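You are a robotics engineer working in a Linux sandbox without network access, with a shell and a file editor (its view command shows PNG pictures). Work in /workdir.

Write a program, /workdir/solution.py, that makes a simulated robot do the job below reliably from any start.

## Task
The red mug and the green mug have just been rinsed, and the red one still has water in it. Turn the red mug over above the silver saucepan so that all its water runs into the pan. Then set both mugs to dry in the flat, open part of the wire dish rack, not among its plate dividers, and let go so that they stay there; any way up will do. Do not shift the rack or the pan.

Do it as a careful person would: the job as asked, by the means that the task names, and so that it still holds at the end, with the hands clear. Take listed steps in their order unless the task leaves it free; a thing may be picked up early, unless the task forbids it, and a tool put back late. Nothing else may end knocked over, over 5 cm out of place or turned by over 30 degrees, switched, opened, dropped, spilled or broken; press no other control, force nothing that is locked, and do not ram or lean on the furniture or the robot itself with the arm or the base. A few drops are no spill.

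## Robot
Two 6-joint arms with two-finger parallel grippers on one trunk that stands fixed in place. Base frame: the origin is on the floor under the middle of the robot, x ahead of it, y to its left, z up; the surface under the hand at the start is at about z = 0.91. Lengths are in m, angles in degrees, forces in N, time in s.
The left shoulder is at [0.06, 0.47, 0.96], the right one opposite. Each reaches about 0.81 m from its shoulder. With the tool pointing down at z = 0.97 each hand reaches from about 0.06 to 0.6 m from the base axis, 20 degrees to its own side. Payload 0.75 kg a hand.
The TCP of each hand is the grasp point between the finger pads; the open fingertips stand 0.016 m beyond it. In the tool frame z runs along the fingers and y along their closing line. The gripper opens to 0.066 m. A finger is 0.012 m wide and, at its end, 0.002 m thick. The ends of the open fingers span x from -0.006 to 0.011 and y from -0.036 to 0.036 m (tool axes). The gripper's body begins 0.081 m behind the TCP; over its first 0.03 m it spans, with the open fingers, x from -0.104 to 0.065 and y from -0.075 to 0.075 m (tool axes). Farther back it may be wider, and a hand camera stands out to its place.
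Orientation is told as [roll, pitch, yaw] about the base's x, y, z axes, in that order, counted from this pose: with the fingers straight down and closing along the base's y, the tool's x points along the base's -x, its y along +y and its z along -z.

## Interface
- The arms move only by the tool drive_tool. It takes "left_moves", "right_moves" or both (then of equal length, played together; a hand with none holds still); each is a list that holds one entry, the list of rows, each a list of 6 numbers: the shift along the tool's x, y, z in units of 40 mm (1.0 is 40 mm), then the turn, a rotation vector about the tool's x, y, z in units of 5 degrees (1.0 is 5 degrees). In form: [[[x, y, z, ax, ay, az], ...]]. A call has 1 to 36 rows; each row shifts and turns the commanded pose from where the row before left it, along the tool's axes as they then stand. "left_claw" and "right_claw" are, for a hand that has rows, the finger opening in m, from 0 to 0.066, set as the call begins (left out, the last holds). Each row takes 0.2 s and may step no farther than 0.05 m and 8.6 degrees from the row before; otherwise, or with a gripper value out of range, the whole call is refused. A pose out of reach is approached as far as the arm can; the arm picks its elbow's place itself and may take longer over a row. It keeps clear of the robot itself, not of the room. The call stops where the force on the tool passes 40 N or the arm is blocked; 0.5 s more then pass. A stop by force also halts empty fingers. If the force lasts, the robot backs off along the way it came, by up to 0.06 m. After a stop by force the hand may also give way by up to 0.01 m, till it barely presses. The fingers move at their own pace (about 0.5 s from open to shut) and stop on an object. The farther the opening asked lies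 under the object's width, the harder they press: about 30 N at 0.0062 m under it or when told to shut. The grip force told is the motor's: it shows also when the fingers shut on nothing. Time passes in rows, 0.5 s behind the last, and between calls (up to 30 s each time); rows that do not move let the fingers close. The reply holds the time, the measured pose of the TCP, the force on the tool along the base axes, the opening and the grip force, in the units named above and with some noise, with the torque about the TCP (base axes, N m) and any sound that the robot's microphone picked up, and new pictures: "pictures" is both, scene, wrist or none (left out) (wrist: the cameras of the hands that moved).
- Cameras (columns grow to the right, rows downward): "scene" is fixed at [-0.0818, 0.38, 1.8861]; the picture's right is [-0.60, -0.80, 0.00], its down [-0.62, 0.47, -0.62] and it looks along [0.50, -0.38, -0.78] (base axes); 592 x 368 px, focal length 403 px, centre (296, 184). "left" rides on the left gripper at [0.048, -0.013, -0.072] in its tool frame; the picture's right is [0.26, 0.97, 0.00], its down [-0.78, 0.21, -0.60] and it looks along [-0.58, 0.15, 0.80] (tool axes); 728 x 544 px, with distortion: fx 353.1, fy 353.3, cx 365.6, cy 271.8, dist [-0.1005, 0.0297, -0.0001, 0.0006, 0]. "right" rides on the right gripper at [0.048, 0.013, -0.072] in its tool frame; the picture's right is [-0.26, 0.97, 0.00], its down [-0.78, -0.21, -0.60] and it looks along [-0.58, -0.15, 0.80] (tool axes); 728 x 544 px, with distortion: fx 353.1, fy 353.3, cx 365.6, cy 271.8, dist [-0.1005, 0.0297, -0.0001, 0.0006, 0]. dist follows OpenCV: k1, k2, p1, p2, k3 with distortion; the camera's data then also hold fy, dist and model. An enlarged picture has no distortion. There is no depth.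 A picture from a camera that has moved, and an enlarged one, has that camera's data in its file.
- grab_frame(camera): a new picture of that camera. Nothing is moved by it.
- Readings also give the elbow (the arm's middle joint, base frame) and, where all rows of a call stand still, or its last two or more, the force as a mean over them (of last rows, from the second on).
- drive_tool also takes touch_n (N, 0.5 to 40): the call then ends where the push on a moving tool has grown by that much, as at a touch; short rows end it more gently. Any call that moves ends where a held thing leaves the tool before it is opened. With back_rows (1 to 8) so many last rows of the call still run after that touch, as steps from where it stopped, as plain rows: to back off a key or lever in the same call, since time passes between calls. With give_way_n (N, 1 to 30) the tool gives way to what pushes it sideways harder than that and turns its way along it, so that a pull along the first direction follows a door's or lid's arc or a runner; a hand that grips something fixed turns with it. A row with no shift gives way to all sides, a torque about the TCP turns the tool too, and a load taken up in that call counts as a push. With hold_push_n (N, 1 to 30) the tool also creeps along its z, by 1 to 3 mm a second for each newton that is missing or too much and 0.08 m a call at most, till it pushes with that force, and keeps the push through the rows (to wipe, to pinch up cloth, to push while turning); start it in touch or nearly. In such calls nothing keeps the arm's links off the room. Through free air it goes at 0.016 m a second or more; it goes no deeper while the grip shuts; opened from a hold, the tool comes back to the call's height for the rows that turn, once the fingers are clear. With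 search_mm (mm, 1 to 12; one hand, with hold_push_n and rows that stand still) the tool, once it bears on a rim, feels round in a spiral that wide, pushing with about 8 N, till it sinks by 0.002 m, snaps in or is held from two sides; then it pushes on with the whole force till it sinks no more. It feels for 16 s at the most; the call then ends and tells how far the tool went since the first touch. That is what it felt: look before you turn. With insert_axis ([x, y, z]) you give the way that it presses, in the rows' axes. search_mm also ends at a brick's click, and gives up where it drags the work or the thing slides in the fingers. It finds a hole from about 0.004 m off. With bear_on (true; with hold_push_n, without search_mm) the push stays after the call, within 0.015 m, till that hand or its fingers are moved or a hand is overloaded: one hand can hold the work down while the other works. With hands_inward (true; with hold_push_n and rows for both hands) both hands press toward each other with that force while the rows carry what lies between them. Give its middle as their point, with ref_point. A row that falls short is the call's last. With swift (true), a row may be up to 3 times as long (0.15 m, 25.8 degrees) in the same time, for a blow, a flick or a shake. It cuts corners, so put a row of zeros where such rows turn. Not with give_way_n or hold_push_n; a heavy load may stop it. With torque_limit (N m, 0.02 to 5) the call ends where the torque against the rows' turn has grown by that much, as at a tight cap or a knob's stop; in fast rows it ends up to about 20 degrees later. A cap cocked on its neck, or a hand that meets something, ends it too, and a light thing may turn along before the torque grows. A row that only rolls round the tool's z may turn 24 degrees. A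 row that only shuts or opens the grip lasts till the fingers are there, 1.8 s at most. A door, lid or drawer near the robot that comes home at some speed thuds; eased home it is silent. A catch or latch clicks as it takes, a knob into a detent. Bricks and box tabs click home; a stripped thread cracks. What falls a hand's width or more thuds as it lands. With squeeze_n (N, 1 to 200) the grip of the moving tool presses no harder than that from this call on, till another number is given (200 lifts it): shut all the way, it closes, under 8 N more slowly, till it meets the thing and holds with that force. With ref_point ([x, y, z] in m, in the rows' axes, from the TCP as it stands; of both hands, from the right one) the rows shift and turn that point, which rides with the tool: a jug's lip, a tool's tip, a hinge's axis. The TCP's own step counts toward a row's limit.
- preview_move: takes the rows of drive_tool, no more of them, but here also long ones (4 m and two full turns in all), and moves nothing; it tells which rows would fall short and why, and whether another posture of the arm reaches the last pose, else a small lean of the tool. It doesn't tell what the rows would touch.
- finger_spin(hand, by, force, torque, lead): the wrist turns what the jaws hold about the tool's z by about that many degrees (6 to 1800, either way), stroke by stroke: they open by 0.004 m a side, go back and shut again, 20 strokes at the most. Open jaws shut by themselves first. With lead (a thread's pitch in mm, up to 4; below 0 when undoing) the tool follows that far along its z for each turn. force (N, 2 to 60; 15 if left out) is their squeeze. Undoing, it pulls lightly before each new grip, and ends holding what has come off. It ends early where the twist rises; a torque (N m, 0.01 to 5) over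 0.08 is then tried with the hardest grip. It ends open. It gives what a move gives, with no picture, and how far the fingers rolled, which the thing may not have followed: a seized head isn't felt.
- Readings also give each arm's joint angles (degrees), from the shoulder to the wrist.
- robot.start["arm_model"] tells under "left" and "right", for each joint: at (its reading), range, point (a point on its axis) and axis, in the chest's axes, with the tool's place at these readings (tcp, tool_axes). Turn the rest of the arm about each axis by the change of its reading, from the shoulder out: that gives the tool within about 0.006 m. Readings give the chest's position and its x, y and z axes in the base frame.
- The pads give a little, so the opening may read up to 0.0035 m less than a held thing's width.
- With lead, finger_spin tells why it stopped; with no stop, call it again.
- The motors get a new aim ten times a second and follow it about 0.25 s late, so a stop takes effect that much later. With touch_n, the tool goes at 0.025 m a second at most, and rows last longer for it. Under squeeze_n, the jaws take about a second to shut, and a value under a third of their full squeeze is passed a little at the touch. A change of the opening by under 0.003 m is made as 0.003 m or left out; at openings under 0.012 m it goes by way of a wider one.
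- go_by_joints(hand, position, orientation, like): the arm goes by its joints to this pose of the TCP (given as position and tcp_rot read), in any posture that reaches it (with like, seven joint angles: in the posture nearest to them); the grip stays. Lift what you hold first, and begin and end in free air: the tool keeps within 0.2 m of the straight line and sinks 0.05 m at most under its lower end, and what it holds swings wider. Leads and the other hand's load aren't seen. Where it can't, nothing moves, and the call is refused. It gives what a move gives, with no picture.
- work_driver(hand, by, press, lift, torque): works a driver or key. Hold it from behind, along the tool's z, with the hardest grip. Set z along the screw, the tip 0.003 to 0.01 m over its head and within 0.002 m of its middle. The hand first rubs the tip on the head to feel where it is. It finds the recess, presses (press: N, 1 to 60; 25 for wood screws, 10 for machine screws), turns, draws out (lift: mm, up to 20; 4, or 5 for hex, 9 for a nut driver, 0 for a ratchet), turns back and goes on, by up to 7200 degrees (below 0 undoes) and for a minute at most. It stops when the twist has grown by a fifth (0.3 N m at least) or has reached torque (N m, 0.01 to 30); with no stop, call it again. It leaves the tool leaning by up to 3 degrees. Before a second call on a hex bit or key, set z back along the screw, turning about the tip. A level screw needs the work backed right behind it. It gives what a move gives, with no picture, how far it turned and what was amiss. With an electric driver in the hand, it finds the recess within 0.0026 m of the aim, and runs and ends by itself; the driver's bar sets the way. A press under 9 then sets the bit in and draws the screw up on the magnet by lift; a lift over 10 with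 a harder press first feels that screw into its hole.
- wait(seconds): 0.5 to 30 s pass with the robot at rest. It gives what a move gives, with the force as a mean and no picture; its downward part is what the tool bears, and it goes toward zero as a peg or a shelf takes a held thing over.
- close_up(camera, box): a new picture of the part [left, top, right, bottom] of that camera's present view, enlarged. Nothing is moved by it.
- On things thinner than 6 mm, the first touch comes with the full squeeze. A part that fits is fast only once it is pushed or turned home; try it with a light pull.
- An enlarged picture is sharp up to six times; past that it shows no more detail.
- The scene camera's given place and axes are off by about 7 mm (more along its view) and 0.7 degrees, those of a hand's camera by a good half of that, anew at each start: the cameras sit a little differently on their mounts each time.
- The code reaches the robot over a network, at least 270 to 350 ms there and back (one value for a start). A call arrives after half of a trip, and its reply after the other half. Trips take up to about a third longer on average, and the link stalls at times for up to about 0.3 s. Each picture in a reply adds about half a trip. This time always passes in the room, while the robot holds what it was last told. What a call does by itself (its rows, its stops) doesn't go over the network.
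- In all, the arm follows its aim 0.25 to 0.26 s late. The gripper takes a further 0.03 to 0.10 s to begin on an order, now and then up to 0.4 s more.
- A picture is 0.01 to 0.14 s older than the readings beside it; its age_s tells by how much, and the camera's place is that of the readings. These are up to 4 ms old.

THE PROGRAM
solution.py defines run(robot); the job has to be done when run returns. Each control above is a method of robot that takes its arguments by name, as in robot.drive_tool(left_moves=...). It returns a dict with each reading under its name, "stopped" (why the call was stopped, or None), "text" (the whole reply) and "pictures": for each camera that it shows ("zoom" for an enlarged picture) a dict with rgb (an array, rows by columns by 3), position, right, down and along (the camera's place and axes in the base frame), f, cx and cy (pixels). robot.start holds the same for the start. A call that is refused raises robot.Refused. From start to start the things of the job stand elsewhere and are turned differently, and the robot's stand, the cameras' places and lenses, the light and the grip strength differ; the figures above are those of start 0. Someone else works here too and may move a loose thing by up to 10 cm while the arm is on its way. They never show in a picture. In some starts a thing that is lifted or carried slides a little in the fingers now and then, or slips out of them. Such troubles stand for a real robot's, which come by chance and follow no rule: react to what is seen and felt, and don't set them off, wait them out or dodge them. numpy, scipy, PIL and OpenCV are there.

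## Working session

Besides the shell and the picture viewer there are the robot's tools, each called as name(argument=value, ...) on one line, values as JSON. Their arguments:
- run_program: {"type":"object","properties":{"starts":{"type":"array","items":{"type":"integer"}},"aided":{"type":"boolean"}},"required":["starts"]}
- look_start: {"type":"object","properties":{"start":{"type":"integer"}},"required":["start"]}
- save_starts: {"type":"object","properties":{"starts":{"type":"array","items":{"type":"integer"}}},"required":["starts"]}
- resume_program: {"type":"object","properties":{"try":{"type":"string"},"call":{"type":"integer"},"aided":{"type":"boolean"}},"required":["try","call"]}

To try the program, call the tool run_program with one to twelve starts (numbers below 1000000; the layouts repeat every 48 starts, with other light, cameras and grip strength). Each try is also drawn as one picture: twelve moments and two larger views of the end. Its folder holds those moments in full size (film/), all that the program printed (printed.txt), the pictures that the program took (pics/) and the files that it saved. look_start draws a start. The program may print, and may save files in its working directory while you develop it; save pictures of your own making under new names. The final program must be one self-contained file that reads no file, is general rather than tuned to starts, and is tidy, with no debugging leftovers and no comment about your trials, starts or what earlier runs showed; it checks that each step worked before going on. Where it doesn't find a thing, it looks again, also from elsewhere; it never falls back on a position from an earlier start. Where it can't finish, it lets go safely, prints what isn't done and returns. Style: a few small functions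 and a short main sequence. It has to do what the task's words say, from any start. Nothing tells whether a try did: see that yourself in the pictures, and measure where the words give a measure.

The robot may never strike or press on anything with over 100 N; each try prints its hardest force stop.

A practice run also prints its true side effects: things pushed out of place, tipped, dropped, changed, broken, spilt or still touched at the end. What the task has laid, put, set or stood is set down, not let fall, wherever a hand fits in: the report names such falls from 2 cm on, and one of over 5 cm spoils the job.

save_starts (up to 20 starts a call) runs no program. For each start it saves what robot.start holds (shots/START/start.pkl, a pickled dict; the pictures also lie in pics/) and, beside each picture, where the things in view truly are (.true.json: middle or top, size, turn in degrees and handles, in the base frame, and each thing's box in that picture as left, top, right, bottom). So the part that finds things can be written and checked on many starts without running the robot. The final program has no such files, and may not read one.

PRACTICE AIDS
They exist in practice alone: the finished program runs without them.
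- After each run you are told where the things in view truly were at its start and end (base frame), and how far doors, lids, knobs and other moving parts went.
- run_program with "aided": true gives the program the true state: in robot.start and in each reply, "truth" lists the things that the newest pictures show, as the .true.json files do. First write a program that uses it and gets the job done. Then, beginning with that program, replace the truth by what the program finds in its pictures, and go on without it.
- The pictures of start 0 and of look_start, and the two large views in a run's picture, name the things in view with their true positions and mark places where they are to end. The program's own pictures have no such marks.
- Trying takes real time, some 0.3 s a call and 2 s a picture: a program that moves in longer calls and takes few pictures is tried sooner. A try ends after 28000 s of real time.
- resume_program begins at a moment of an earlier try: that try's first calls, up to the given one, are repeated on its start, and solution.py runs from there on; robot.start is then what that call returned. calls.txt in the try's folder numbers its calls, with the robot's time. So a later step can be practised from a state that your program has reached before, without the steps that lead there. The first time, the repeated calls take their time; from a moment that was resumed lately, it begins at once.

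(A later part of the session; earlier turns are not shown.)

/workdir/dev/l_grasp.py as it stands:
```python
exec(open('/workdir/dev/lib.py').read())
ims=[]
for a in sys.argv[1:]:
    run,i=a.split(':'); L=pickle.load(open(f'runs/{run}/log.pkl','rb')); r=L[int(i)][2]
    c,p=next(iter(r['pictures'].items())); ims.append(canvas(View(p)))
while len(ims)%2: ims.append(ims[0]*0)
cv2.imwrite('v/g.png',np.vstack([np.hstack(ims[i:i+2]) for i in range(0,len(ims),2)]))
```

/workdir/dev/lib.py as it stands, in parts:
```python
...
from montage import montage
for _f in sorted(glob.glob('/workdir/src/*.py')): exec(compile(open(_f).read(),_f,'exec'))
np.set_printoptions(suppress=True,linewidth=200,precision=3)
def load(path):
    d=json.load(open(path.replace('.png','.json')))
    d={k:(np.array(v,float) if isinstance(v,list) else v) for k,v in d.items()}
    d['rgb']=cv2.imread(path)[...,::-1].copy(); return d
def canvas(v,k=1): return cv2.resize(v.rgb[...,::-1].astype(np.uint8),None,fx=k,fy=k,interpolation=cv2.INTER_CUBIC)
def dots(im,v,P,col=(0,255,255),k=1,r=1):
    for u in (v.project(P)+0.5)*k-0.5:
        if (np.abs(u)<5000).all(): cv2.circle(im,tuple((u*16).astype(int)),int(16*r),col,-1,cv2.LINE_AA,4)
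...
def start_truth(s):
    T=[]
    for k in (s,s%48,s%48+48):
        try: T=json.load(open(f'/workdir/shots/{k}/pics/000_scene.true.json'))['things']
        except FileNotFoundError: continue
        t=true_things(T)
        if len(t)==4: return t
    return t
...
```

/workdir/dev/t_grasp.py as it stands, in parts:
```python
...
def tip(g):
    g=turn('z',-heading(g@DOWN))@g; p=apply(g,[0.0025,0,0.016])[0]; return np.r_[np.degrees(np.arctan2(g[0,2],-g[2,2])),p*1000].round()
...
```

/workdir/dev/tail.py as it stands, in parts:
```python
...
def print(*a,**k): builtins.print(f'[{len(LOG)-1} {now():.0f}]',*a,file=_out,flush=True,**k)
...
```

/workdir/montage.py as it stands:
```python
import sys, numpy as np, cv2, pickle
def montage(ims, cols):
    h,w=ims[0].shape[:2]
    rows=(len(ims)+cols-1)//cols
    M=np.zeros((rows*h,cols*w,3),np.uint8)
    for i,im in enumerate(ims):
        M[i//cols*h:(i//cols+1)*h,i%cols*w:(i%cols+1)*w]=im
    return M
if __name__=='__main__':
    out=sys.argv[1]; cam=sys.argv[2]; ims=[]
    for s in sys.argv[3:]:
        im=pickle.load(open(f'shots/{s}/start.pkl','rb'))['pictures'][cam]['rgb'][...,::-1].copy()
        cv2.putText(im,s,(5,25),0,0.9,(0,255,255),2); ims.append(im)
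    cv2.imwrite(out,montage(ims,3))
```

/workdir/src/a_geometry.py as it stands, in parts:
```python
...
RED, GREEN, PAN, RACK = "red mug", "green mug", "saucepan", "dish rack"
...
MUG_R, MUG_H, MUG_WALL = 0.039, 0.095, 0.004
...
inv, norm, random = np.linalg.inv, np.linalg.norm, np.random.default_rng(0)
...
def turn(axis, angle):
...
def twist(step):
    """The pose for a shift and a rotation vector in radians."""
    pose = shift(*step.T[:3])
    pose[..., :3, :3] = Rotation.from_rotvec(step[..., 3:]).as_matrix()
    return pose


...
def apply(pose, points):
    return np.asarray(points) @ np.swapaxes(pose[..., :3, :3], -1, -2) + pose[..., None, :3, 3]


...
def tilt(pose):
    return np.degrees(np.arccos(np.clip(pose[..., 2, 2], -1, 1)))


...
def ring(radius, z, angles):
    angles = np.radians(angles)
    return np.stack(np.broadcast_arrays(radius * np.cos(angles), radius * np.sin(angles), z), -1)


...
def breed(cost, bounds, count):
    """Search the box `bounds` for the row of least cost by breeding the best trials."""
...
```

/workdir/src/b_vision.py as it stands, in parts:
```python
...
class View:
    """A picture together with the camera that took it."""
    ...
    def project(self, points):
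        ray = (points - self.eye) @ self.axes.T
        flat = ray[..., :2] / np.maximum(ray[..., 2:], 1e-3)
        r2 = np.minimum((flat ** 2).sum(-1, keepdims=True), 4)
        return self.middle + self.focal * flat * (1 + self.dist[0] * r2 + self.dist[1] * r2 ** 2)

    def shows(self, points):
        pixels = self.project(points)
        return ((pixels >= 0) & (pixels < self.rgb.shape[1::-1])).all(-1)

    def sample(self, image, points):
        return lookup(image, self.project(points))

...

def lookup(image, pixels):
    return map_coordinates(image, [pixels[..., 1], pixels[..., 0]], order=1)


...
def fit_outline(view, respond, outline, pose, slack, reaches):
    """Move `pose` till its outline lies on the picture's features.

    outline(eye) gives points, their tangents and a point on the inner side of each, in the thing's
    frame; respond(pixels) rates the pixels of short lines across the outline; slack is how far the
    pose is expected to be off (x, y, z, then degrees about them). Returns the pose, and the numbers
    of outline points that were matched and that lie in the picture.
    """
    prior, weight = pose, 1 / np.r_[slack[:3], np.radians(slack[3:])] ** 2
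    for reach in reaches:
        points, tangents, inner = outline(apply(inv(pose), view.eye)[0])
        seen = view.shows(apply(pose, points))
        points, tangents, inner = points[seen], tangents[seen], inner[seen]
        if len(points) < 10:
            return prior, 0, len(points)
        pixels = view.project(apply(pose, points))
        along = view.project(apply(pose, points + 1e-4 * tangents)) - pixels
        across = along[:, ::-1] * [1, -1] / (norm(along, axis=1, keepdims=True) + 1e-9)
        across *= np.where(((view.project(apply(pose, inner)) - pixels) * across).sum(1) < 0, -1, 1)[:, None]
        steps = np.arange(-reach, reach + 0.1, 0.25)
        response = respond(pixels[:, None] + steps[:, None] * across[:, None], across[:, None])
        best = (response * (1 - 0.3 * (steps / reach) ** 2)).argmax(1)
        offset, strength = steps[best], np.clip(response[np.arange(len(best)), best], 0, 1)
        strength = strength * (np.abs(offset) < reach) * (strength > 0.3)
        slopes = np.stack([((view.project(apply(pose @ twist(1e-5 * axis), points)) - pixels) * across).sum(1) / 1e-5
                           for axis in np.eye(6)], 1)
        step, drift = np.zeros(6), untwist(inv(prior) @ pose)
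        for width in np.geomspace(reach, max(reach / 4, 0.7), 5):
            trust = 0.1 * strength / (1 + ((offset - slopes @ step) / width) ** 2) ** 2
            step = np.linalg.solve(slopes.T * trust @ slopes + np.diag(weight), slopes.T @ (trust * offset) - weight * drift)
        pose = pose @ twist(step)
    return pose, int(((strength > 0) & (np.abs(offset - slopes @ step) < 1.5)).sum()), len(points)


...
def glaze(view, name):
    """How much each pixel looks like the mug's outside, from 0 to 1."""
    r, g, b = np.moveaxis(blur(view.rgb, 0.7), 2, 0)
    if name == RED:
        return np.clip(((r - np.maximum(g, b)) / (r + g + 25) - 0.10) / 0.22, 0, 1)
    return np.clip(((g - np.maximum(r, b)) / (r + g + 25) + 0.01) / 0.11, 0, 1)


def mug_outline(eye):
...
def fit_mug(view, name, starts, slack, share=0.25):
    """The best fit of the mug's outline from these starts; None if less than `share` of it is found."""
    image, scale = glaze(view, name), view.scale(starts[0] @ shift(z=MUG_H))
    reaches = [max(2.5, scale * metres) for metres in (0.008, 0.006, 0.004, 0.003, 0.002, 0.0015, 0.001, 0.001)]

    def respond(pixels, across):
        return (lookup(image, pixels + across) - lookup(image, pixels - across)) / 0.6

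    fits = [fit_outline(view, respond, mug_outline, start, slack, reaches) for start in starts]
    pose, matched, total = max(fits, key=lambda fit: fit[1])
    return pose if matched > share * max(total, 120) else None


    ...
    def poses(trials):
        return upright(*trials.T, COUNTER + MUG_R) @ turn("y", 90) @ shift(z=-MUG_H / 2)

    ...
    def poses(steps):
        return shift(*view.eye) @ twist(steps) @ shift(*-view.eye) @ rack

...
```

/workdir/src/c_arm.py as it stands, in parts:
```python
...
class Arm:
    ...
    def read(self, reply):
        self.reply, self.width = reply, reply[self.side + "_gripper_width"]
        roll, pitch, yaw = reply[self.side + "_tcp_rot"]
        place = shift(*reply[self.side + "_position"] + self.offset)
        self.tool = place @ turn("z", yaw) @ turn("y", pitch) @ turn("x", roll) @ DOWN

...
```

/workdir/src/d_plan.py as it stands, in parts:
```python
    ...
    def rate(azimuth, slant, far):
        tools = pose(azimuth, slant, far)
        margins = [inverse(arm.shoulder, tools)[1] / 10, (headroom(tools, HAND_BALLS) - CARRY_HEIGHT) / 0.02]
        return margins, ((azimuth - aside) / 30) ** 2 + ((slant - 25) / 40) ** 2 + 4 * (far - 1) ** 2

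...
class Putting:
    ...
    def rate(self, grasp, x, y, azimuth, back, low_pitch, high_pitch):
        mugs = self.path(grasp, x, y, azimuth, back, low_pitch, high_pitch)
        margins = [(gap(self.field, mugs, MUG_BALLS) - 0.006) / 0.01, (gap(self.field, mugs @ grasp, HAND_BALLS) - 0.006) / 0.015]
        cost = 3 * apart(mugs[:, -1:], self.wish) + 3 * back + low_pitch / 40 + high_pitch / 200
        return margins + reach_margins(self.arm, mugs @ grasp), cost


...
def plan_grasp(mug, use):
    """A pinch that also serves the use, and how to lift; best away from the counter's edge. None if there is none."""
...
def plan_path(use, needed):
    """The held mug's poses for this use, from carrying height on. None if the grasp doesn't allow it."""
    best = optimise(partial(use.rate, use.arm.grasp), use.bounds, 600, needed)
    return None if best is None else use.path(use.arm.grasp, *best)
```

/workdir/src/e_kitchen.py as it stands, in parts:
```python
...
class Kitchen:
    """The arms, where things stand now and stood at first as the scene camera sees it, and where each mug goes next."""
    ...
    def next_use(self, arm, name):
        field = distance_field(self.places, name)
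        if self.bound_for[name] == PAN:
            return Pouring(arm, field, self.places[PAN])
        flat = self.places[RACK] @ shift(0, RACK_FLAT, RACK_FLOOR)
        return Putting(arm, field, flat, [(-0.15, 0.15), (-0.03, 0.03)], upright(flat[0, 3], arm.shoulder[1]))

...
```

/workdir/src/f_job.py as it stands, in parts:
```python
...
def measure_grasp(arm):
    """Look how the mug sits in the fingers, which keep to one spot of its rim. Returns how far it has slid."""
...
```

```bash
cd /workdir; cat > dev/t_grasp2.py <<'E'
__name__='x'; exec(open('/workdir/dev/t_grasp.py').read())
C=pickle.load(open('v/grasps.pkl','rb')); ims=[]
print([(d[:3]+d[9:],i,int(tip(g)[0]),int(new)) for d,i,p,tool,g,new,tt in C if abs(tip(g)[0]-new)>5])
_fo=fit_outline; M=[]
def fit_outline(*a):
    r=_fo(*a); M.append(r); return r
for d,i,p,tool,g,new,tt in C:
    if (d,i) in (('020_start1033',133),('020_start1054',40)):
        v=View(p); name=max((RED,GREEN),key=lambda n:(glaze(v,n)>0.9).sum()); M.clear()
        fit_mug(v,name,tool@turn('y',[0,-12,12,-24,24])@inv(g),[0.006,0.006,0.006,6,6,0.01],0.12)
        for m in (M[0],max(M,key=lambda m:m[1])):
            im=canvas(v); dots(im,v,apply(m[0],mug_outline(apply(inv(m[0]),v.eye)[0])[0]),(0,255,255),1,2); ims.append(im)
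cv2.imwrite('v/g.png',np.vstack([np.hstack(ims[i:i+2]) for i in range(0,len(ims),2)]))
E
python dev/t_grasp2.py
```

```text
[('01810', 134, 35, 29), ('01831', 36, 35, 25), ('0189', 61, 16, 8), ('0201018', 39, 35, 68), ('0201039', 53, 30, 24), ('0201048', 72, 16, 10), ('0201048', 81, 10, -1), ('0201048', 88, -1, 10), ('0201048', 121, 18, 12), ('0201054', 40, 35, 69)]
```

View /workdir/v/g.png

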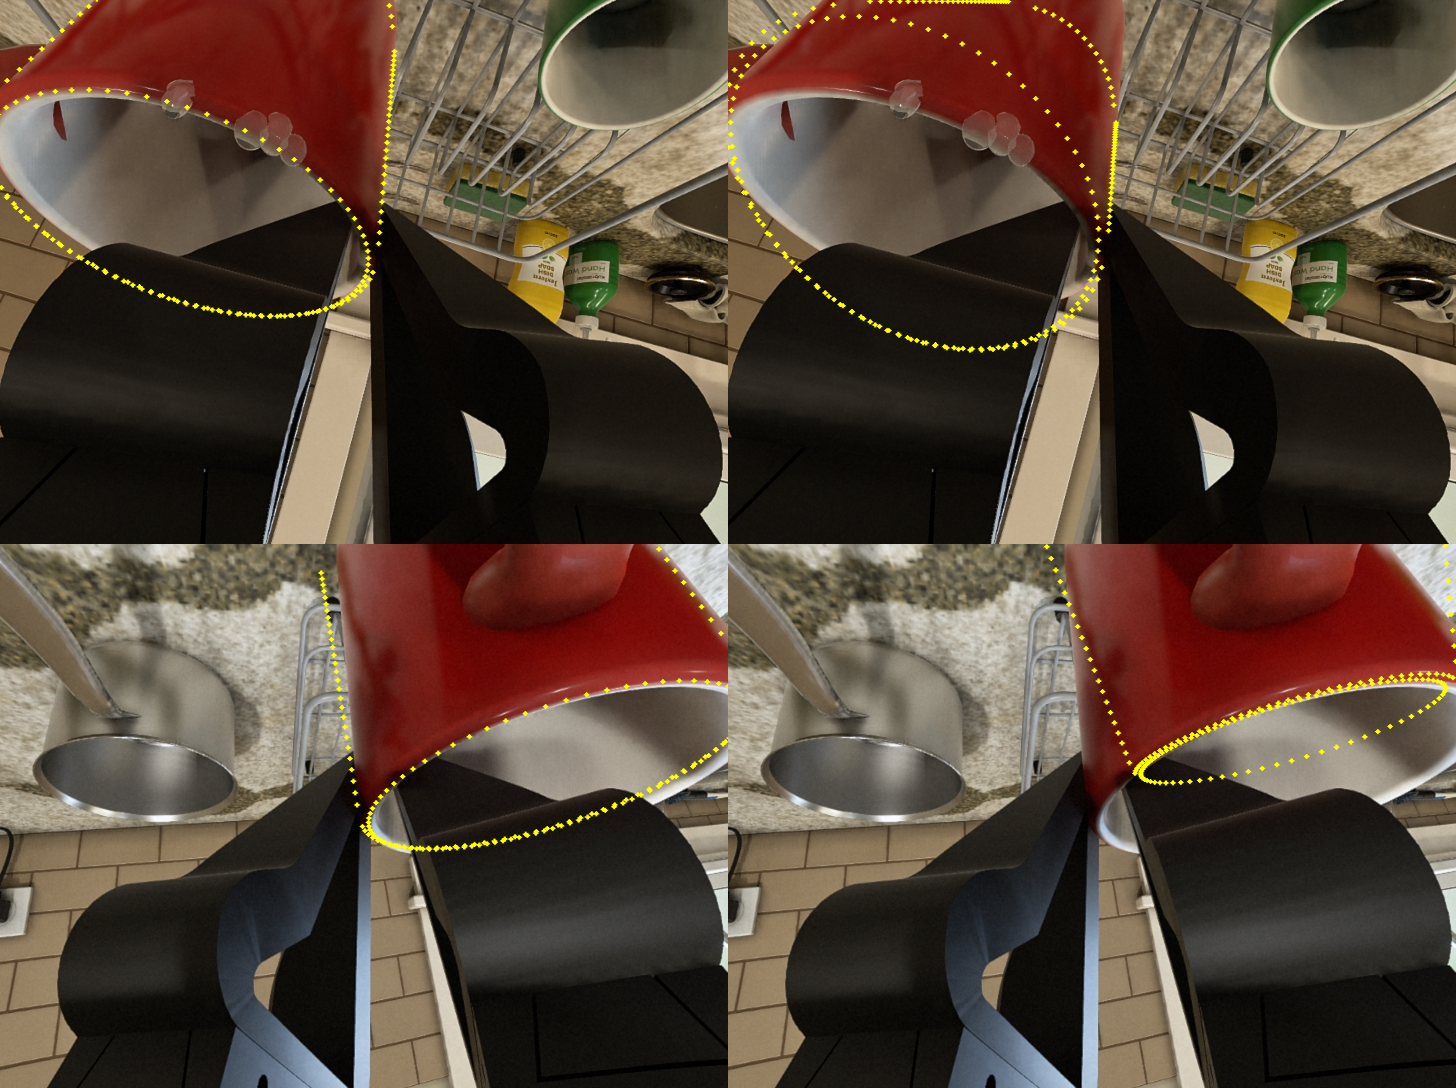

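```bash
cd /workdir; mkdir -p old/v20; cp src/*.py old/v20/; cat > dev/t_grasp3.py <<'E'
__name__='x'; exec(open('/workdir/dev/t_grasp.py').read())
C=pickle.load(open('v/grasps.pkl','rb')); ims=[]
WALL=ring(MUG_R, np.linspace(0.002, 0.093, 20)[:, None], np.arange(0, 360, 10)+np.arange(20)[:,None]*3.8).reshape(-1, 3)
def cover(view,name,poses,bounds):
    image=glaze(view,name)
    def cost(trials):
        P=poses(trials); sight=apply(inv(P),[view.eye])-WALL; pts=apply(P,WALL)
        area=np.maximum((sight*WALL)[...,:2].sum(-1),0)/norm(sight,axis=-1)**3*view.shows(pts)
        return (area*(0.5-view.sample(image,pts))).sum(-1)
    return poses(breed(cost,bounds,300))
sel=[('020_start1033',133),('020_start1054',40),('020_start1018',39),('018_start31',36),('020_start1048',81),('018_start43',40)]
for d,i,p,tool,g,new,tt in C:
    if (d,i) in sel:
        v=View(p); name=max((RED,GREEN),key=lambda n:(glaze(v,n)>0.9).sum()); t=time.time()
        T=cover(v,name,lambda s:tool@twist(s)@inv(g),[(-a,a) for a in (0.012,0.006,0.012,0.15,0.6,0.3)]); t=time.time()-t
        F=fit_mug(v,name,[T],[0.006,0.006,0.006,6,6,0.01],0.12)
        print(d,i,tip(g),tip(inv(T)@tool),tip(inv(F)@tool),tt,round(tilt(T)),round(tilt(F)),t)
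        im=canvas(v)
        for m,c in ((T,(255,255,0)),(F,(0,255,255))): dots(im,v,apply(m,mug_outline(apply(inv(m),v.eye)[0])[0]),c,1,2)
        ims.append(im)
cv2.imwrite('v/g.png',np.vstack([np.hstack(ims[i:i+2]) for i in range(0,len(ims),2)]))
E
python dev/t_grasp3.py
```

```text
018_start31 36 [ 35.  10. -36.  76.] [ 41.  32. -37.  75.] [ 36.  32. -39.  70.] 5 4 4 1.8338220119476318
018_start43 40 [ 32.   8. -34.  75.] [ 35.   5. -37.  77.] [ 32.   7. -34.  75.] 2 4 1 1.6877450942993164
020_start1018 39 [ 35.   7. -36.  76.] [ 33.   5. -38.  70.] [ 31.   6. -37.  70.] 17 21 21 1.5633478164672852
020_start1033 133 [25.  8. 38. 72.] [36. 24. 41. 70.] [37. 19. 42. 76.] 14 6 8 1.6441802978515625
020_start1048 81 [ 10.  10. -38.  69.] [ 14.  12. -45.  74.] [ 13.  12. -44.  76.] 14 20 21 1.6160049438476562
020_start1054 40 [ 35.   7. -36.  76.] [ 30.   5. -41.  67.] [ 28.   6. -39.  67.] 2 7 9 1.6722280979156494
```

View /workdir/v/g.png

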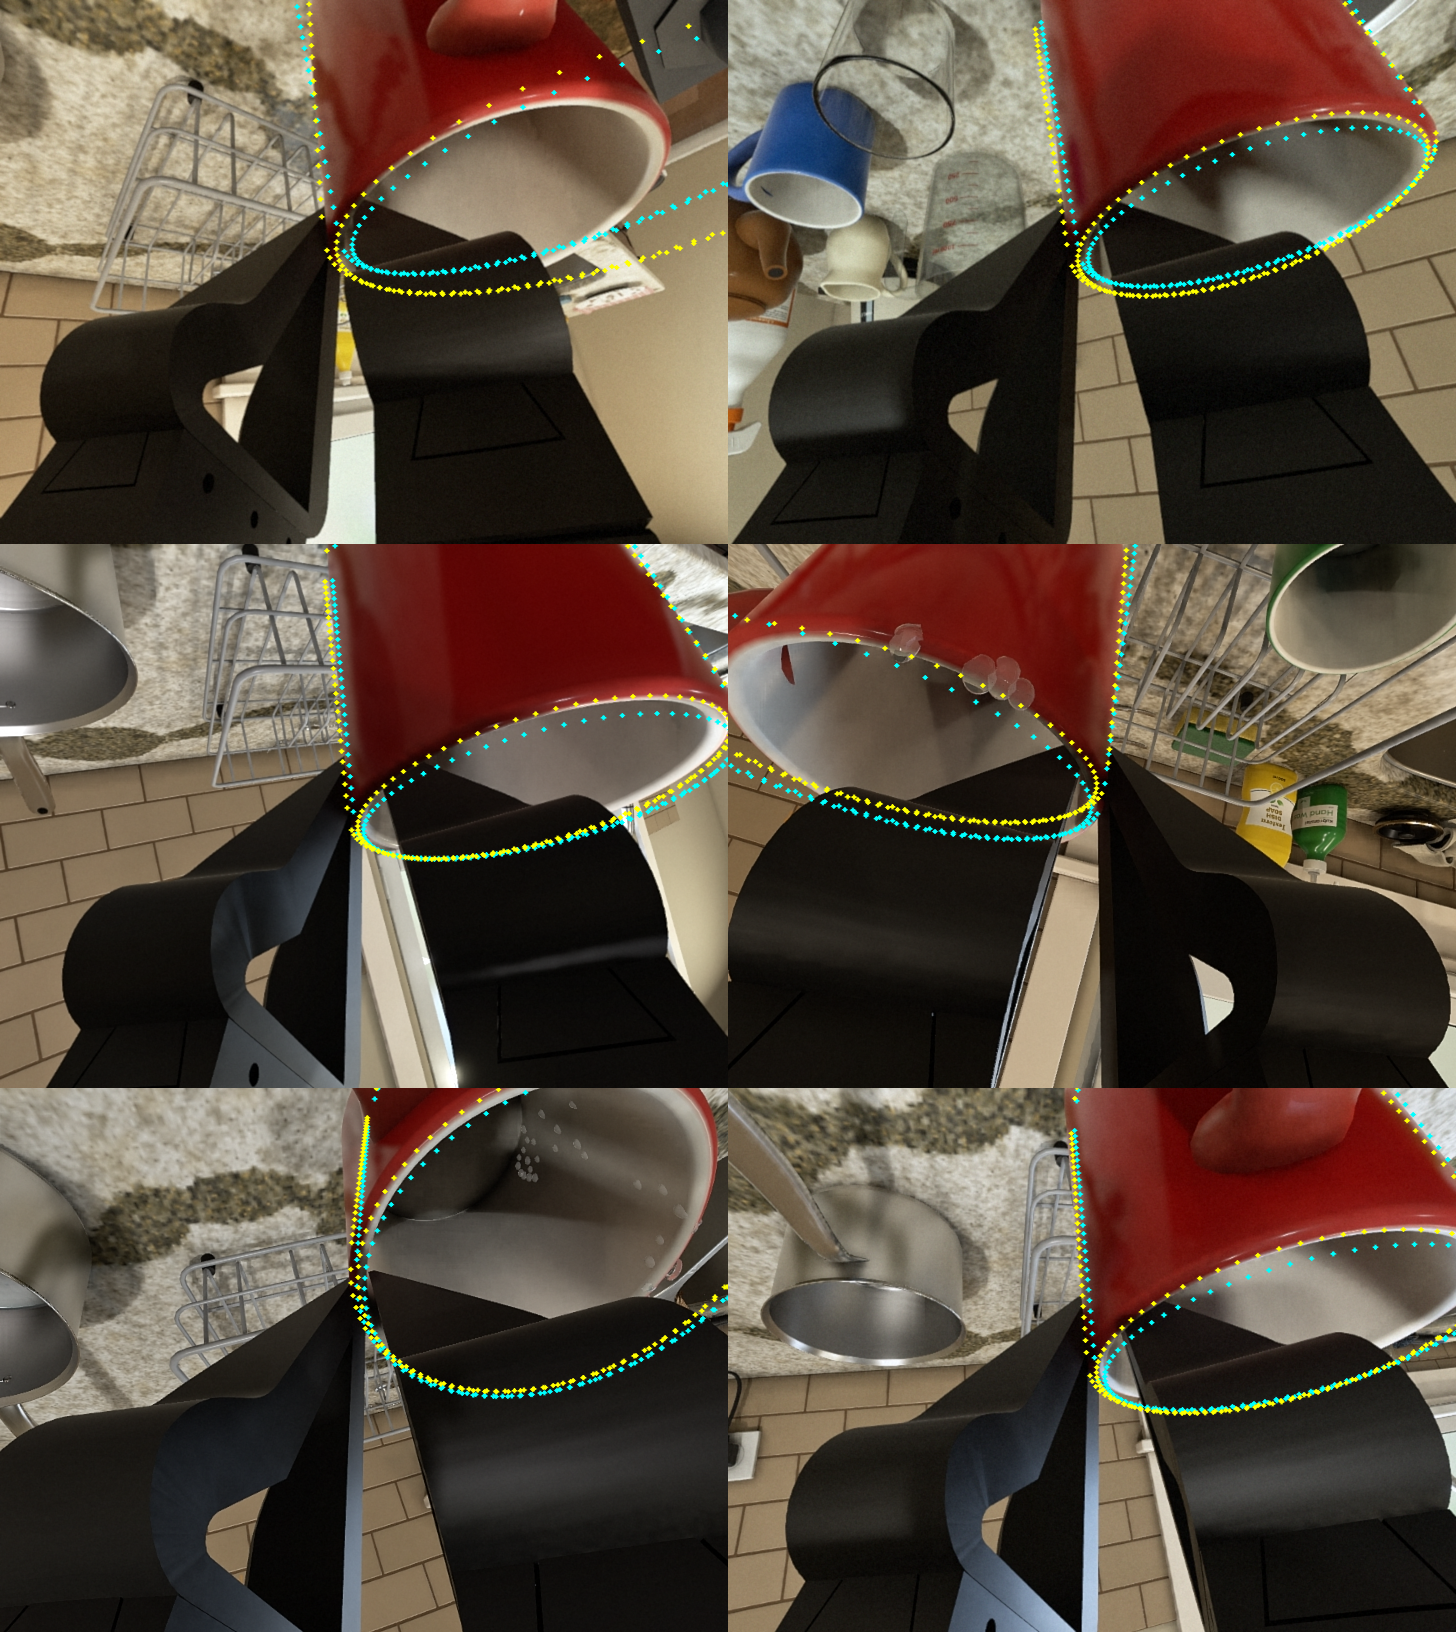

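```bash
cd /workdir; python - <<'E'
import re
p='src/a_geometry.py'; s=open(p).read()
s=s.replace('''    pose is expected to be off (x, y, z, then degrees about them). Returns the pose, and the numbers
    of outline points that were matched and that lie in the picture.''','''    pose is expected to be off (x, y, z, then degrees about them). Returns the pose, and how much of
    the outline was matched and how much lies in the picture, as summed pixels per metre at its points.''')
s=s.replace('''        along = view.project(apply(pose, points + 1e-4 * tangents)) - pixels
        across = along[:, ::-1] * [1, -1] / (norm(along, axis=1, keepdims=True) + 1e-9)''','''        along = (view.project(apply(pose, points + 1e-4 * tangents)) - pixels) / 1e-4
        across = along[:, ::-1] * [1, -1] / (norm(along, axis=1, keepdims=True) + 1e-9)''')
s=s.replace('''    return pose, int(((strength > 0) & (np.abs(offset - slopes @ step) < 1.5)).sum()), len(points)''','''    matched = (strength > 0) & (np.abs(offset - slopes @ step) < max(1.5, reach / 2))
    return pose, norm(along[matched], axis=1).sum(), norm(along, axis=1).sum()''')
s=s.replace('''def lookup(image, pixels):
    return map_coordinates(image, [pixels[..., 1], pixels[..., 0]], order=1)''','''def lookup(image, pixels, outside="constant"):
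    return map_coordinates(image, [pixels[..., 1], pixels[..., 0]], order=1, mode=outside)''')
open(p,'w').write(s)
p='src/b_vision.py'; s=open(p).read()
s=s.replace('(lookup(image, pixels + across) - lookup(image, pixels - across)) / 0.6','(lookup(image, pixels + across, "nearest") - lookup(image, pixels - across, "nearest")) / 0.6')
s=s.replace('share * max(total, 120)','share * max(total, 100 * scale)')
open(p,'w').write(s)
E
cat > dev/t_grasp4.py <<'E'
__name__='x'; exec(open('/workdir/dev/t_grasp.py').read())
C=pickle.load(open('v/grasps.pkl','rb')); rng=np.random.default_rng(1); bad=0; n=0; E=[]; SH=[]
_fo=fit_outline; M=[]
def fit_outline(*a):
    r=_fo(*a); M.append(r); return r
class A: pass
t=time.time()
for d,i,p,tool,g,new,tt in C[int(sys.argv[1])::int(sys.argv[2])]:
    v=View(p); name=max((RED,GREEN),key=lambda n:(glaze(v,n)>0.9).sum()); res=[]
    for k in range(3):
        pert=np.zeros(6) if k==0 else np.r_[rng.normal(0,[0.003,0.001,0.003]),np.radians([rng.normal(0,2),(-1)**k*rng.uniform(8,20),rng.normal(0,3)])]
        a=A(); a.tool=tool; a.grasp=g@twist(pert); a.load=name; a.look=lambda:v; M.clear()
        if abs(tip(a.grasp)[0])>45: continue
        measure_grasp(a); res.append(np.r_[tip(a.grasp),round(tilt(tool@inv(a.grasp))-tt)]); m=max(M,key=lambda m:m[1]); SH.append(m[1]/m[2])
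    res=np.array(res); spread=np.ptp(res,axis=0); E.append(spread); n+=1
    if spread[0]>5 or spread[3]>5 or abs(res[:,4]).max()>9: print(d,i,tip(g),*res,flush=True); bad+=1
print(n,bad,'spread',np.mean(E,0),'share',np.percentile(SH,[0,5,50]),'%.1fs'%((time.time()-t)/n/3))
E
(OMP_NUM_THREADS=1 python dev/t_grasp4.py 0 2 > v/a.txt & OMP_NUM_THREADS=1 python dev/t_grasp4.py 1 2 > v/b.txt; wait); cat v/a.txt v/b.txt
```

```text
Traceback (most recent call last):
  File "/workdir/dev/t_grasp4.py", line 14, in <module>
    measure_grasp(a); res.append(np.r_[tip(a.grasp),round(tilt(tool@inv(a.grasp))-tt)]); m=max(M,key=lambda m:m[1]); SH.append(m[1]/m[2])
    ~~~~~~~~~~~~~^^^
  File "/workdir/src/f_job.py", line 29, in measure_grasp
    mug = fit_mug(arm.look(), arm.load, starts, [0.006, 0.006, 0.006, 6, 6, 0.01], 0.12)
  File "/workdir/src/b_vision.py", line 130, in fit_mug
    fits = [fit_outline(view, respond, mug_outline, start, slack, reaches) for start in starts]
            ~~~~~~~~~~~^^^^^^^^^^^^^^^^^^^^^^^^^^^^^^^^^^^^^^^^^^^^^^^^^^^
  File "/workdir/dev/t_grasp4.py", line 5, in fit_outline
    r=_fo(*a); M.append(r); return r
  File "/workdir/src/b_vision.py", line 67, in fit_outline
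    response = respond(pixels[:, None] + steps[:, None] * across[:, None], across[:, None])
  File "/workdir/src/b_vision.py", line 128, in respond
    return (lookup(image, pixels + across, "nearest") - lookup(image, pixels - across, "nearest")) / 0.6
            ~~~~~~^^^^^^^^^^^^^^^^^^^^^^^^^^^^^^^^^^^
TypeError: lookup() takes 2 positional arguments but 3 were given
Traceback (most recent call last):
  File "/workdir/dev/t_grasp4.py", line 14, in <module>
    measure_grasp(a); res.append(np.r_[tip(a.grasp),round(tilt(tool@inv(a.grasp))-tt)]); m=max(M,key=lambda m:m[1]); SH.append(m[1]/m[2])
    ~~~~~~~~~~~~~^^^
  File "/workdir/src/f_job.py", line 29, in measure_grasp
    mug = fit_mug(arm.look(), arm.load, starts, [0.006, 0.006, 0.006, 6, 6, 0.01], 0.12)
  File "/workdir/src/b_vision.py", line 130, in fit_mug
    fits = [fit_outline(view, respond, mug_outline, start, slack, reaches) for start in starts]
            ~~~~~~~~~~~^^^^^^^^^^^^^^^^^^^^^^^^^^^^^^^^^^^^^^^^^^^^^^^^^^^
  File "/workdir/dev/t_grasp4.py", line 5, in fit_outline
    r=_fo(*a); M.append(r); return r
  File "/workdir/src/b_vision.py", line 67, in fit_outline
    response = respond(pixels[:, None] + steps[:, None] * across[:, None], across[:, None])
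  File "/workdir/src/b_vision.py", line 128, in respond
    return (lookup(image, pixels + across, "nearest") - lookup(image, pixels - across, "nearest")) / 0.6
            ~~~~~~^^^^^^^^^^^^^^^^^^^^^^^^^^^^^^^^^^^
TypeError: lookup() takes 2 positional arguments but 3 were given
```

```bash
cd /workdir; cat > dev/ed.py <<'E'
import glob
def sub(old,new):
    hits=[p for p in sorted(glob.glob('/workdir/src/*.py')) if old in open(p).read()]
    assert len(hits)==1 and open(hits[0]).read().count(old)==1,(hits,old)
    s=open(hits[0]).read(); open(hits[0],'w').write(s.replace(old,new))
E
python - <<'E'
exec(open('dev/ed.py').read())
sub('''    pose is expected to be off (x, y, z, then degrees about them). Returns the pose, and the numbers
    of outline points that were matched and that lie in the picture.''','''    pose is expected to be off (x, y, z, then degrees about them). Returns the pose, and how much of
    the outline was matched and how much lies in the picture, as summed pixels per metre at its points.''')
sub('''        along = view.project(apply(pose, points + 1e-4 * tangents)) - pixels
        across = along[:, ::-1] * [1, -1] / (norm(along, axis=1, keepdims=True) + 1e-9)''','''        along = (view.project(apply(pose, points + 1e-4 * tangents)) - pixels) / 1e-4
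        across = along[:, ::-1] * [1, -1] / (norm(along, axis=1, keepdims=True) + 1e-9)''')
sub('''    return pose, int(((strength > 0) & (np.abs(offset - slopes @ step) < 1.5)).sum()), len(points)''','''    matched = (strength > 0) & (np.abs(offset - slopes @ step) < max(1.5, reach / 2))
    return pose, norm(along[matched], axis=1).sum(), norm(along, axis=1).sum()''')
sub('''def lookup(image, pixels):
    return map_coordinates(image, [pixels[..., 1], pixels[..., 0]], order=1)''','''def lookup(image, pixels, outside="constant"):
    return map_coordinates(image, [pixels[..., 1], pixels[..., 0]], order=1, mode=outside)''')
E
(OMP_NUM_THREADS=1 python dev/t_grasp4.py 0 2 > v/a.txt & OMP_NUM_THREADS=1 python dev/t_grasp4.py 1 2 > v/b.txt; wait); cat v/a.txt v/b.txt
```

```text
020_start1048 81 [ 10.  10. -38.  69.] [ 15.  12. -40.  79.   0.] [  6.   6. -42.  81.  11.] [ 15.  12. -40.  79.   0.]
84 1 spread [1.226 0.583 0.405 0.976 1.024] share [0.247 0.35  0.454] 0.2s
018_start38 41 [35. 10. 36. 76.] [31. 11. 34. 73.  5.] [38. 14. 35. 78.  5.]
020_start1013 144 [17.  8. 36. 70.] [17.  8. 36. 70. -1.] [17.  8. 36. 70. -1.] [11.  5. 35. 65.  3.]
84 2 spread [1.048 0.345 0.19  0.75  0.619] share [0.266 0.365 0.459] 0.1s
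```

```bash
cd /workdir; cat > dev/t_left.py <<'E'
exec(open('/workdir/dev/lib.py').read())
np.set_printoptions(precision=1)
class R: pass
_optimise=optimise
def optimise(rate,bounds,count,needed=0.0):
    global LEAST,BEST
    best=_optimise(rate,bounds,count,-99); margins,cost=rate(*best[:,None,None]); LEAST=np.array([m.min() for m in margins]); BEST=best
    return best
for s in map(int,sys.argv[1:]):
    r=R(); r.start=pickle.load(open(f'shots/{s}/start.pkl','rb')); K=Kitchen(r); L,Rt=K.arms
    K.places=start_truth(s); K.first=dict(K.places); o=[]
    for arm in (Rt,L):
        K.bound_for[RED]=PAN
        p=plan_grasp(K.places[RED],K.next_use(arm,RED)); a=f'{arm.side[0]} pour {LEAST.min():4.1f}({LEAST.argmin()})'
        arm.grasp=p[0]; K.bound_for[RED]=RACK; plan_path(K.next_use(arm,RED),-99); o.append(a+f' put {LEAST.min():4.1f}({LEAST.argmin()})')
    print(s,'pan %.2f %.2f'%tuple(K.places[PAN][:2,3]),'dL %.2f'%norm(K.places[PAN][:2,3]-L.shoulder[:2]),'rack %.2f %.2f'%tuple(K.places[RACK][:2,3]),' | '.join(o),flush=True)
E
(OMP_NUM_THREADS=1 python dev/t_left.py $(seq 0 23) > v/a.txt & OMP_NUM_THREADS=1 python dev/t_left.py $(seq 24 47) > v/b.txt; wait); cat v/a.txt v/b.txt
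```

```text
0 pan 0.50 -0.15 dL 0.76 rack 0.62 0.20 r pour  0.9(4) put  0.0(2) | l pour -0.8(0) put  0.7(1)
1 pan 0.59 -0.25 dL 0.90 rack 0.64 0.08 r pour  1.4(2) put  0.8(1) | l pour -2.7(0) put  0.7(1)
2 pan 0.65 -0.26 dL 0.94 rack 0.72 0.15 r pour  1.4(0) put -1.3(2) | l pour -3.3(0) put  0.6(1)
3 pan 0.54 -0.26 dL 0.88 rack 0.62 0.06 r pour  1.6(2) put  1.1(2) | l pour -2.5(0) put  1.2(1)
4 pan 0.61 -0.17 dL 0.85 rack 0.65 0.28 r pour  1.4(0) put -3.0(2) | l pour -2.0(0) put  1.1(2)
5 pan 0.57 -0.15 dL 0.81 rack 0.62 0.20 r pour  1.5(0) put -0.1(1) | l pour -1.5(0) put  0.8(1)
6 pan 0.60 -0.27 dL 0.91 rack 0.70 0.14 r pour  1.5(0) put -0.8(2) | l pour -3.0(0) put  1.1(1)
7 pan 0.53 -0.21 dL 0.82 rack 0.67 0.15 r pour  1.5(0) put -0.7(2) | l pour -1.7(0) put  1.3(1)
8 pan 0.66 -0.17 dL 0.88 rack 0.66 0.19 r pour  1.3(0) put -2.6(2) | l pour -2.5(0) put  1.2(2)
9 pan 0.46 -0.22 dL 0.80 rack 0.67 0.20 r pour  1.5(2) put -1.5(2) | l pour -1.4(0) put  0.7(1)
10 pan 0.68 -0.16 dL 0.89 rack 0.82 0.20 r pour  0.7(4) put -2.4(2) | l pour -2.6(0) put  0.7(1)
11 pan 0.67 -0.25 dL 0.94 rack 0.64 0.11 r pour  1.2(0) put  0.2(1) | l pour -3.4(0) put  1.0(1)
12 pan 0.57 -0.30 dL 0.92 rack 0.67 0.05 r pour  1.5(0) put  0.6(2) | l pour -3.1(0) put  0.9(1)
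13 pan 0.61 -0.28 dL 0.93 rack 0.63 0.12 r pour  1.6(2) put -1.5(2) | l pour -3.2(0) put  1.0(1)
14 pan 0.54 -0.25 dL 0.86 rack 0.67 0.20 r pour  1.4(4) put -2.5(2) | l pour -2.3(0) put  1.0(2)
15 pan 0.50 -0.32 dL 0.90 rack 0.60 0.14 r pour  1.6(2) put -2.2(2) | l pour -2.8(0) put  1.5(2)
16 pan 0.57 -0.25 dL 0.88 rack 0.68 0.10 r pour  1.5(6) put -0.4(1) | l pour -2.5(0) put  1.1(1)
17 pan 0.56 -0.22 dL 0.85 rack 0.67 0.15 r pour  1.5(0) put -1.0(2) | l pour -2.1(0) put  1.3(1)
18 pan 0.60 -0.16 dL 0.83 rack 0.66 0.23 r pour  1.5(4) put -2.6(2) | l pour -1.8(0) put  1.1(2)
19 pan 0.53 -0.31 dL 0.91 rack 0.62 0.10 r pour  1.5(4) put  0.9(1) | l pour -2.9(0) put  1.2(1)
20 pan 0.56 -0.21 dL 0.84 rack 0.60 0.20 r pour  1.5(0) put -1.4(2) | l pour -2.0(0) put  1.3(2)
21 pan 0.65 -0.24 dL 0.92 rack 0.67 0.15 r pour  1.1(3) put -0.3(1) | l pour -3.1(0) put  0.7(1)
22 pan 0.57 -0.26 dL 0.89 rack 0.73 0.20 r pour  1.5(0) put -1.6(2) | l pour -2.6(0) put  1.1(1)
23 pan 0.52 -0.15 dL 0.77 rack 0.62 0.27 r pour  1.4(0) put -1.4(2) | l pour -1.0(0) put  0.7(1)
24 pan 0.54 -0.25 dL 0.87 rack 0.62 0.15 r pour  1.5(0) put  0.5(2) | l pour -2.3(0) put  1.0(1)
25 pan 0.51 -0.19 dL 0.80 rack 0.67 0.19 r pour  1.4(4) put -0.9(2) | l pour -1.3(0) put  1.2(1)
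26 pan 0.63 -0.25 dL 0.91 rack 0.67 0.15 r pour  1.3(0) put -0.9(2) | l pour -3.0(0) put  1.0(1)
27 pan 0.56 -0.19 dL 0.83 rack 0.63 0.18 r pour  1.5(0) put  0.0(1) | l pour -1.8(0) put  1.2(1)
28 pan 0.62 -0.25 dL 0.91 rack 0.73 0.11 r pour  1.0(4) put -0.9(2) | l pour -3.0(0) put  1.2(0)
29 pan 0.67 -0.24 dL 0.93 rack 0.72 0.10 r pour  1.4(0) put  0.0(1) | l pour -3.3(0) put  0.9(1)
30 pan 0.59 -0.26 dL 0.91 rack 0.62 0.15 r pour  1.4(0) put  0.1(1) | l pour -2.9(0) put  1.5(1)
31 pan 0.53 -0.19 dL 0.81 rack 0.62 0.20 r pour  1.0(4) put  0.1(1) | l pour -1.5(0) put  1.1(1)
32 pan 0.49 -0.23 dL 0.82 rack 0.62 0.15 r pour  1.6(4) put  0.4(1) | l pour -1.7(0) put  1.3(1)
33 pan 0.52 -0.15 dL 0.77 rack 0.62 0.20 r pour  1.5(6) put -0.9(2) | l pour -1.0(0) put  1.1(1)
34 pan 0.52 -0.22 dL 0.83 rack 0.62 0.15 r pour  1.6(3) put  0.1(1) | l pour -1.8(0) put  0.7(1)
35 pan 0.61 -0.27 dL 0.92 rack 0.66 0.15 r pour  1.6(2) put -2.0(2) | l pour -3.0(0) put  1.2(2)
36 pan 0.55 -0.21 dL 0.83 rack 0.60 0.22 r pour  1.5(0) put -2.0(2) | l pour -1.8(0) put  1.9(2)
37 pan 0.64 -0.31 dL 0.98 rack 0.62 0.09 r pour  1.4(0) put  0.9(2) | l pour -3.8(0) put  0.8(1)
38 pan 0.64 -0.24 dL 0.92 rack 0.77 0.15 r pour  0.6(4) put -1.4(2) | l pour -3.1(0) put  1.1(2)
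39 pan 0.57 -0.25 dL 0.88 rack 0.67 0.10 r pour  1.6(2) put  0.0(1) | l pour -2.5(0) put  1.2(1)
40 pan 0.43 -0.28 dL 0.84 rack 0.63 0.07 r pour  1.2(4) put  0.5(0) | l pour -1.9(0) put  1.2(1)
41 pan 0.56 -0.21 dL 0.85 rack 0.60 0.21 r pour  1.5(2) put -1.8(2) | l pour -2.0(0) put  1.4(2)
42 pan 0.49 -0.16 dL 0.77 rack 0.62 0.20 r pour  1.5(2) put -0.4(1) | l pour -1.0(0) put  1.3(1)
43 pan 0.60 -0.19 dL 0.86 rack 0.67 0.17 r pour  1.2(4) put -2.5(2) | l pour -2.2(0) put  1.1(2)
44 pan 0.58 -0.22 dL 0.86 rack 0.66 0.17 r pour  1.6(3) put -2.3(2) | l pour -2.3(0) put  0.4(1)
45 pan 0.71 -0.29 dL 1.00 rack 0.67 0.05 r pour  1.1(0) put  0.7(1) | l pour -4.2(0) put  0.7(1)
46 pan 0.71 -0.26 dL 0.98 rack 0.72 0.10 r pour  1.1(0) put -0.8(2) | l pour -4.0(0) put  0.9(1)
47 pan 0.60 -0.21 dL 0.87 rack 0.68 0.21 r pour  1.5(6) put -1.6(2) | l pour -2.3(0) put  0.9(1)
```

```bash
cd /workdir; for r in 020_start1041 019_start2 019_start21 019_start23 019_start7 018_start10; do echo $r; grep -n "not in the fingers" runs/$r/out.txt | head -2; grep "mug 0.12 .* t90" runs/$r/out.txt | head -1 | cut -c1-170; done; python dev/l_grasp.py 020_start1041:134 $(for r in 019_start2 019_start21 019_start23; do echo $r:$(grep "mug 0.12 .* t90" runs/$r/out.txt | head -1 | sed 's/^\[\([0-9]*\).*/\1/'); done)
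```

```text
020_start1041
60:[128 320] Setback: the mug is not in the fingers
[134 340] locate red mug 0.12 (0.345 0.147 0.949 h-63 t90) T[0.404, 0.164, 0.941] yaw-65.0 tilt89 mine [0.39  0.163 0.931] axis 27 m=(88, 213)
019_start2
16:[38 113] Setback: the mug is not in the fingers
[43 132] locate green mug 0.12 (0.460 0.115 0.949 h-110 t90) T[0.477, 0.091, 0.941] yaw-113.0 tilt89 mine [0.499 0.083 0.94 ] axis -20 m=(74, 214)
019_start21
15:[38 114] Setback: the mug is not in the fingers
[43 133] locate green mug 0.12 (0.426 0.110 0.949 h-137 t90) T[0.437, 0.057, 0.956] yaw-142.0 tilt89 mine [0.446 0.064 0.956] axis -47 m=(89, 214)
019_start23
16:[33 112] Setback: the mug is not in the fingers
[37 128] locate green mug 0.12 (0.316 0.224 0.949 h36 t90) T[0.369, 0.177, 0.941] yaw36.0 tilt89 mine [0.358 0.195 0.94 ] axis -54 m=(106, 214)
019_start7
22:[46 149] Setback: the mug is not in the fingers
[58 196] locate green mug 0.12 (0.421 -0.013 0.949 h113 t90) T[0.464, 0.03, 0.962] yaw31.0 tilt89 mine [0.462 0.013 0.932] axis 23 m=(67, 214)
018_start10
57:[135 346] Setback: the mug is not in the fingers
```

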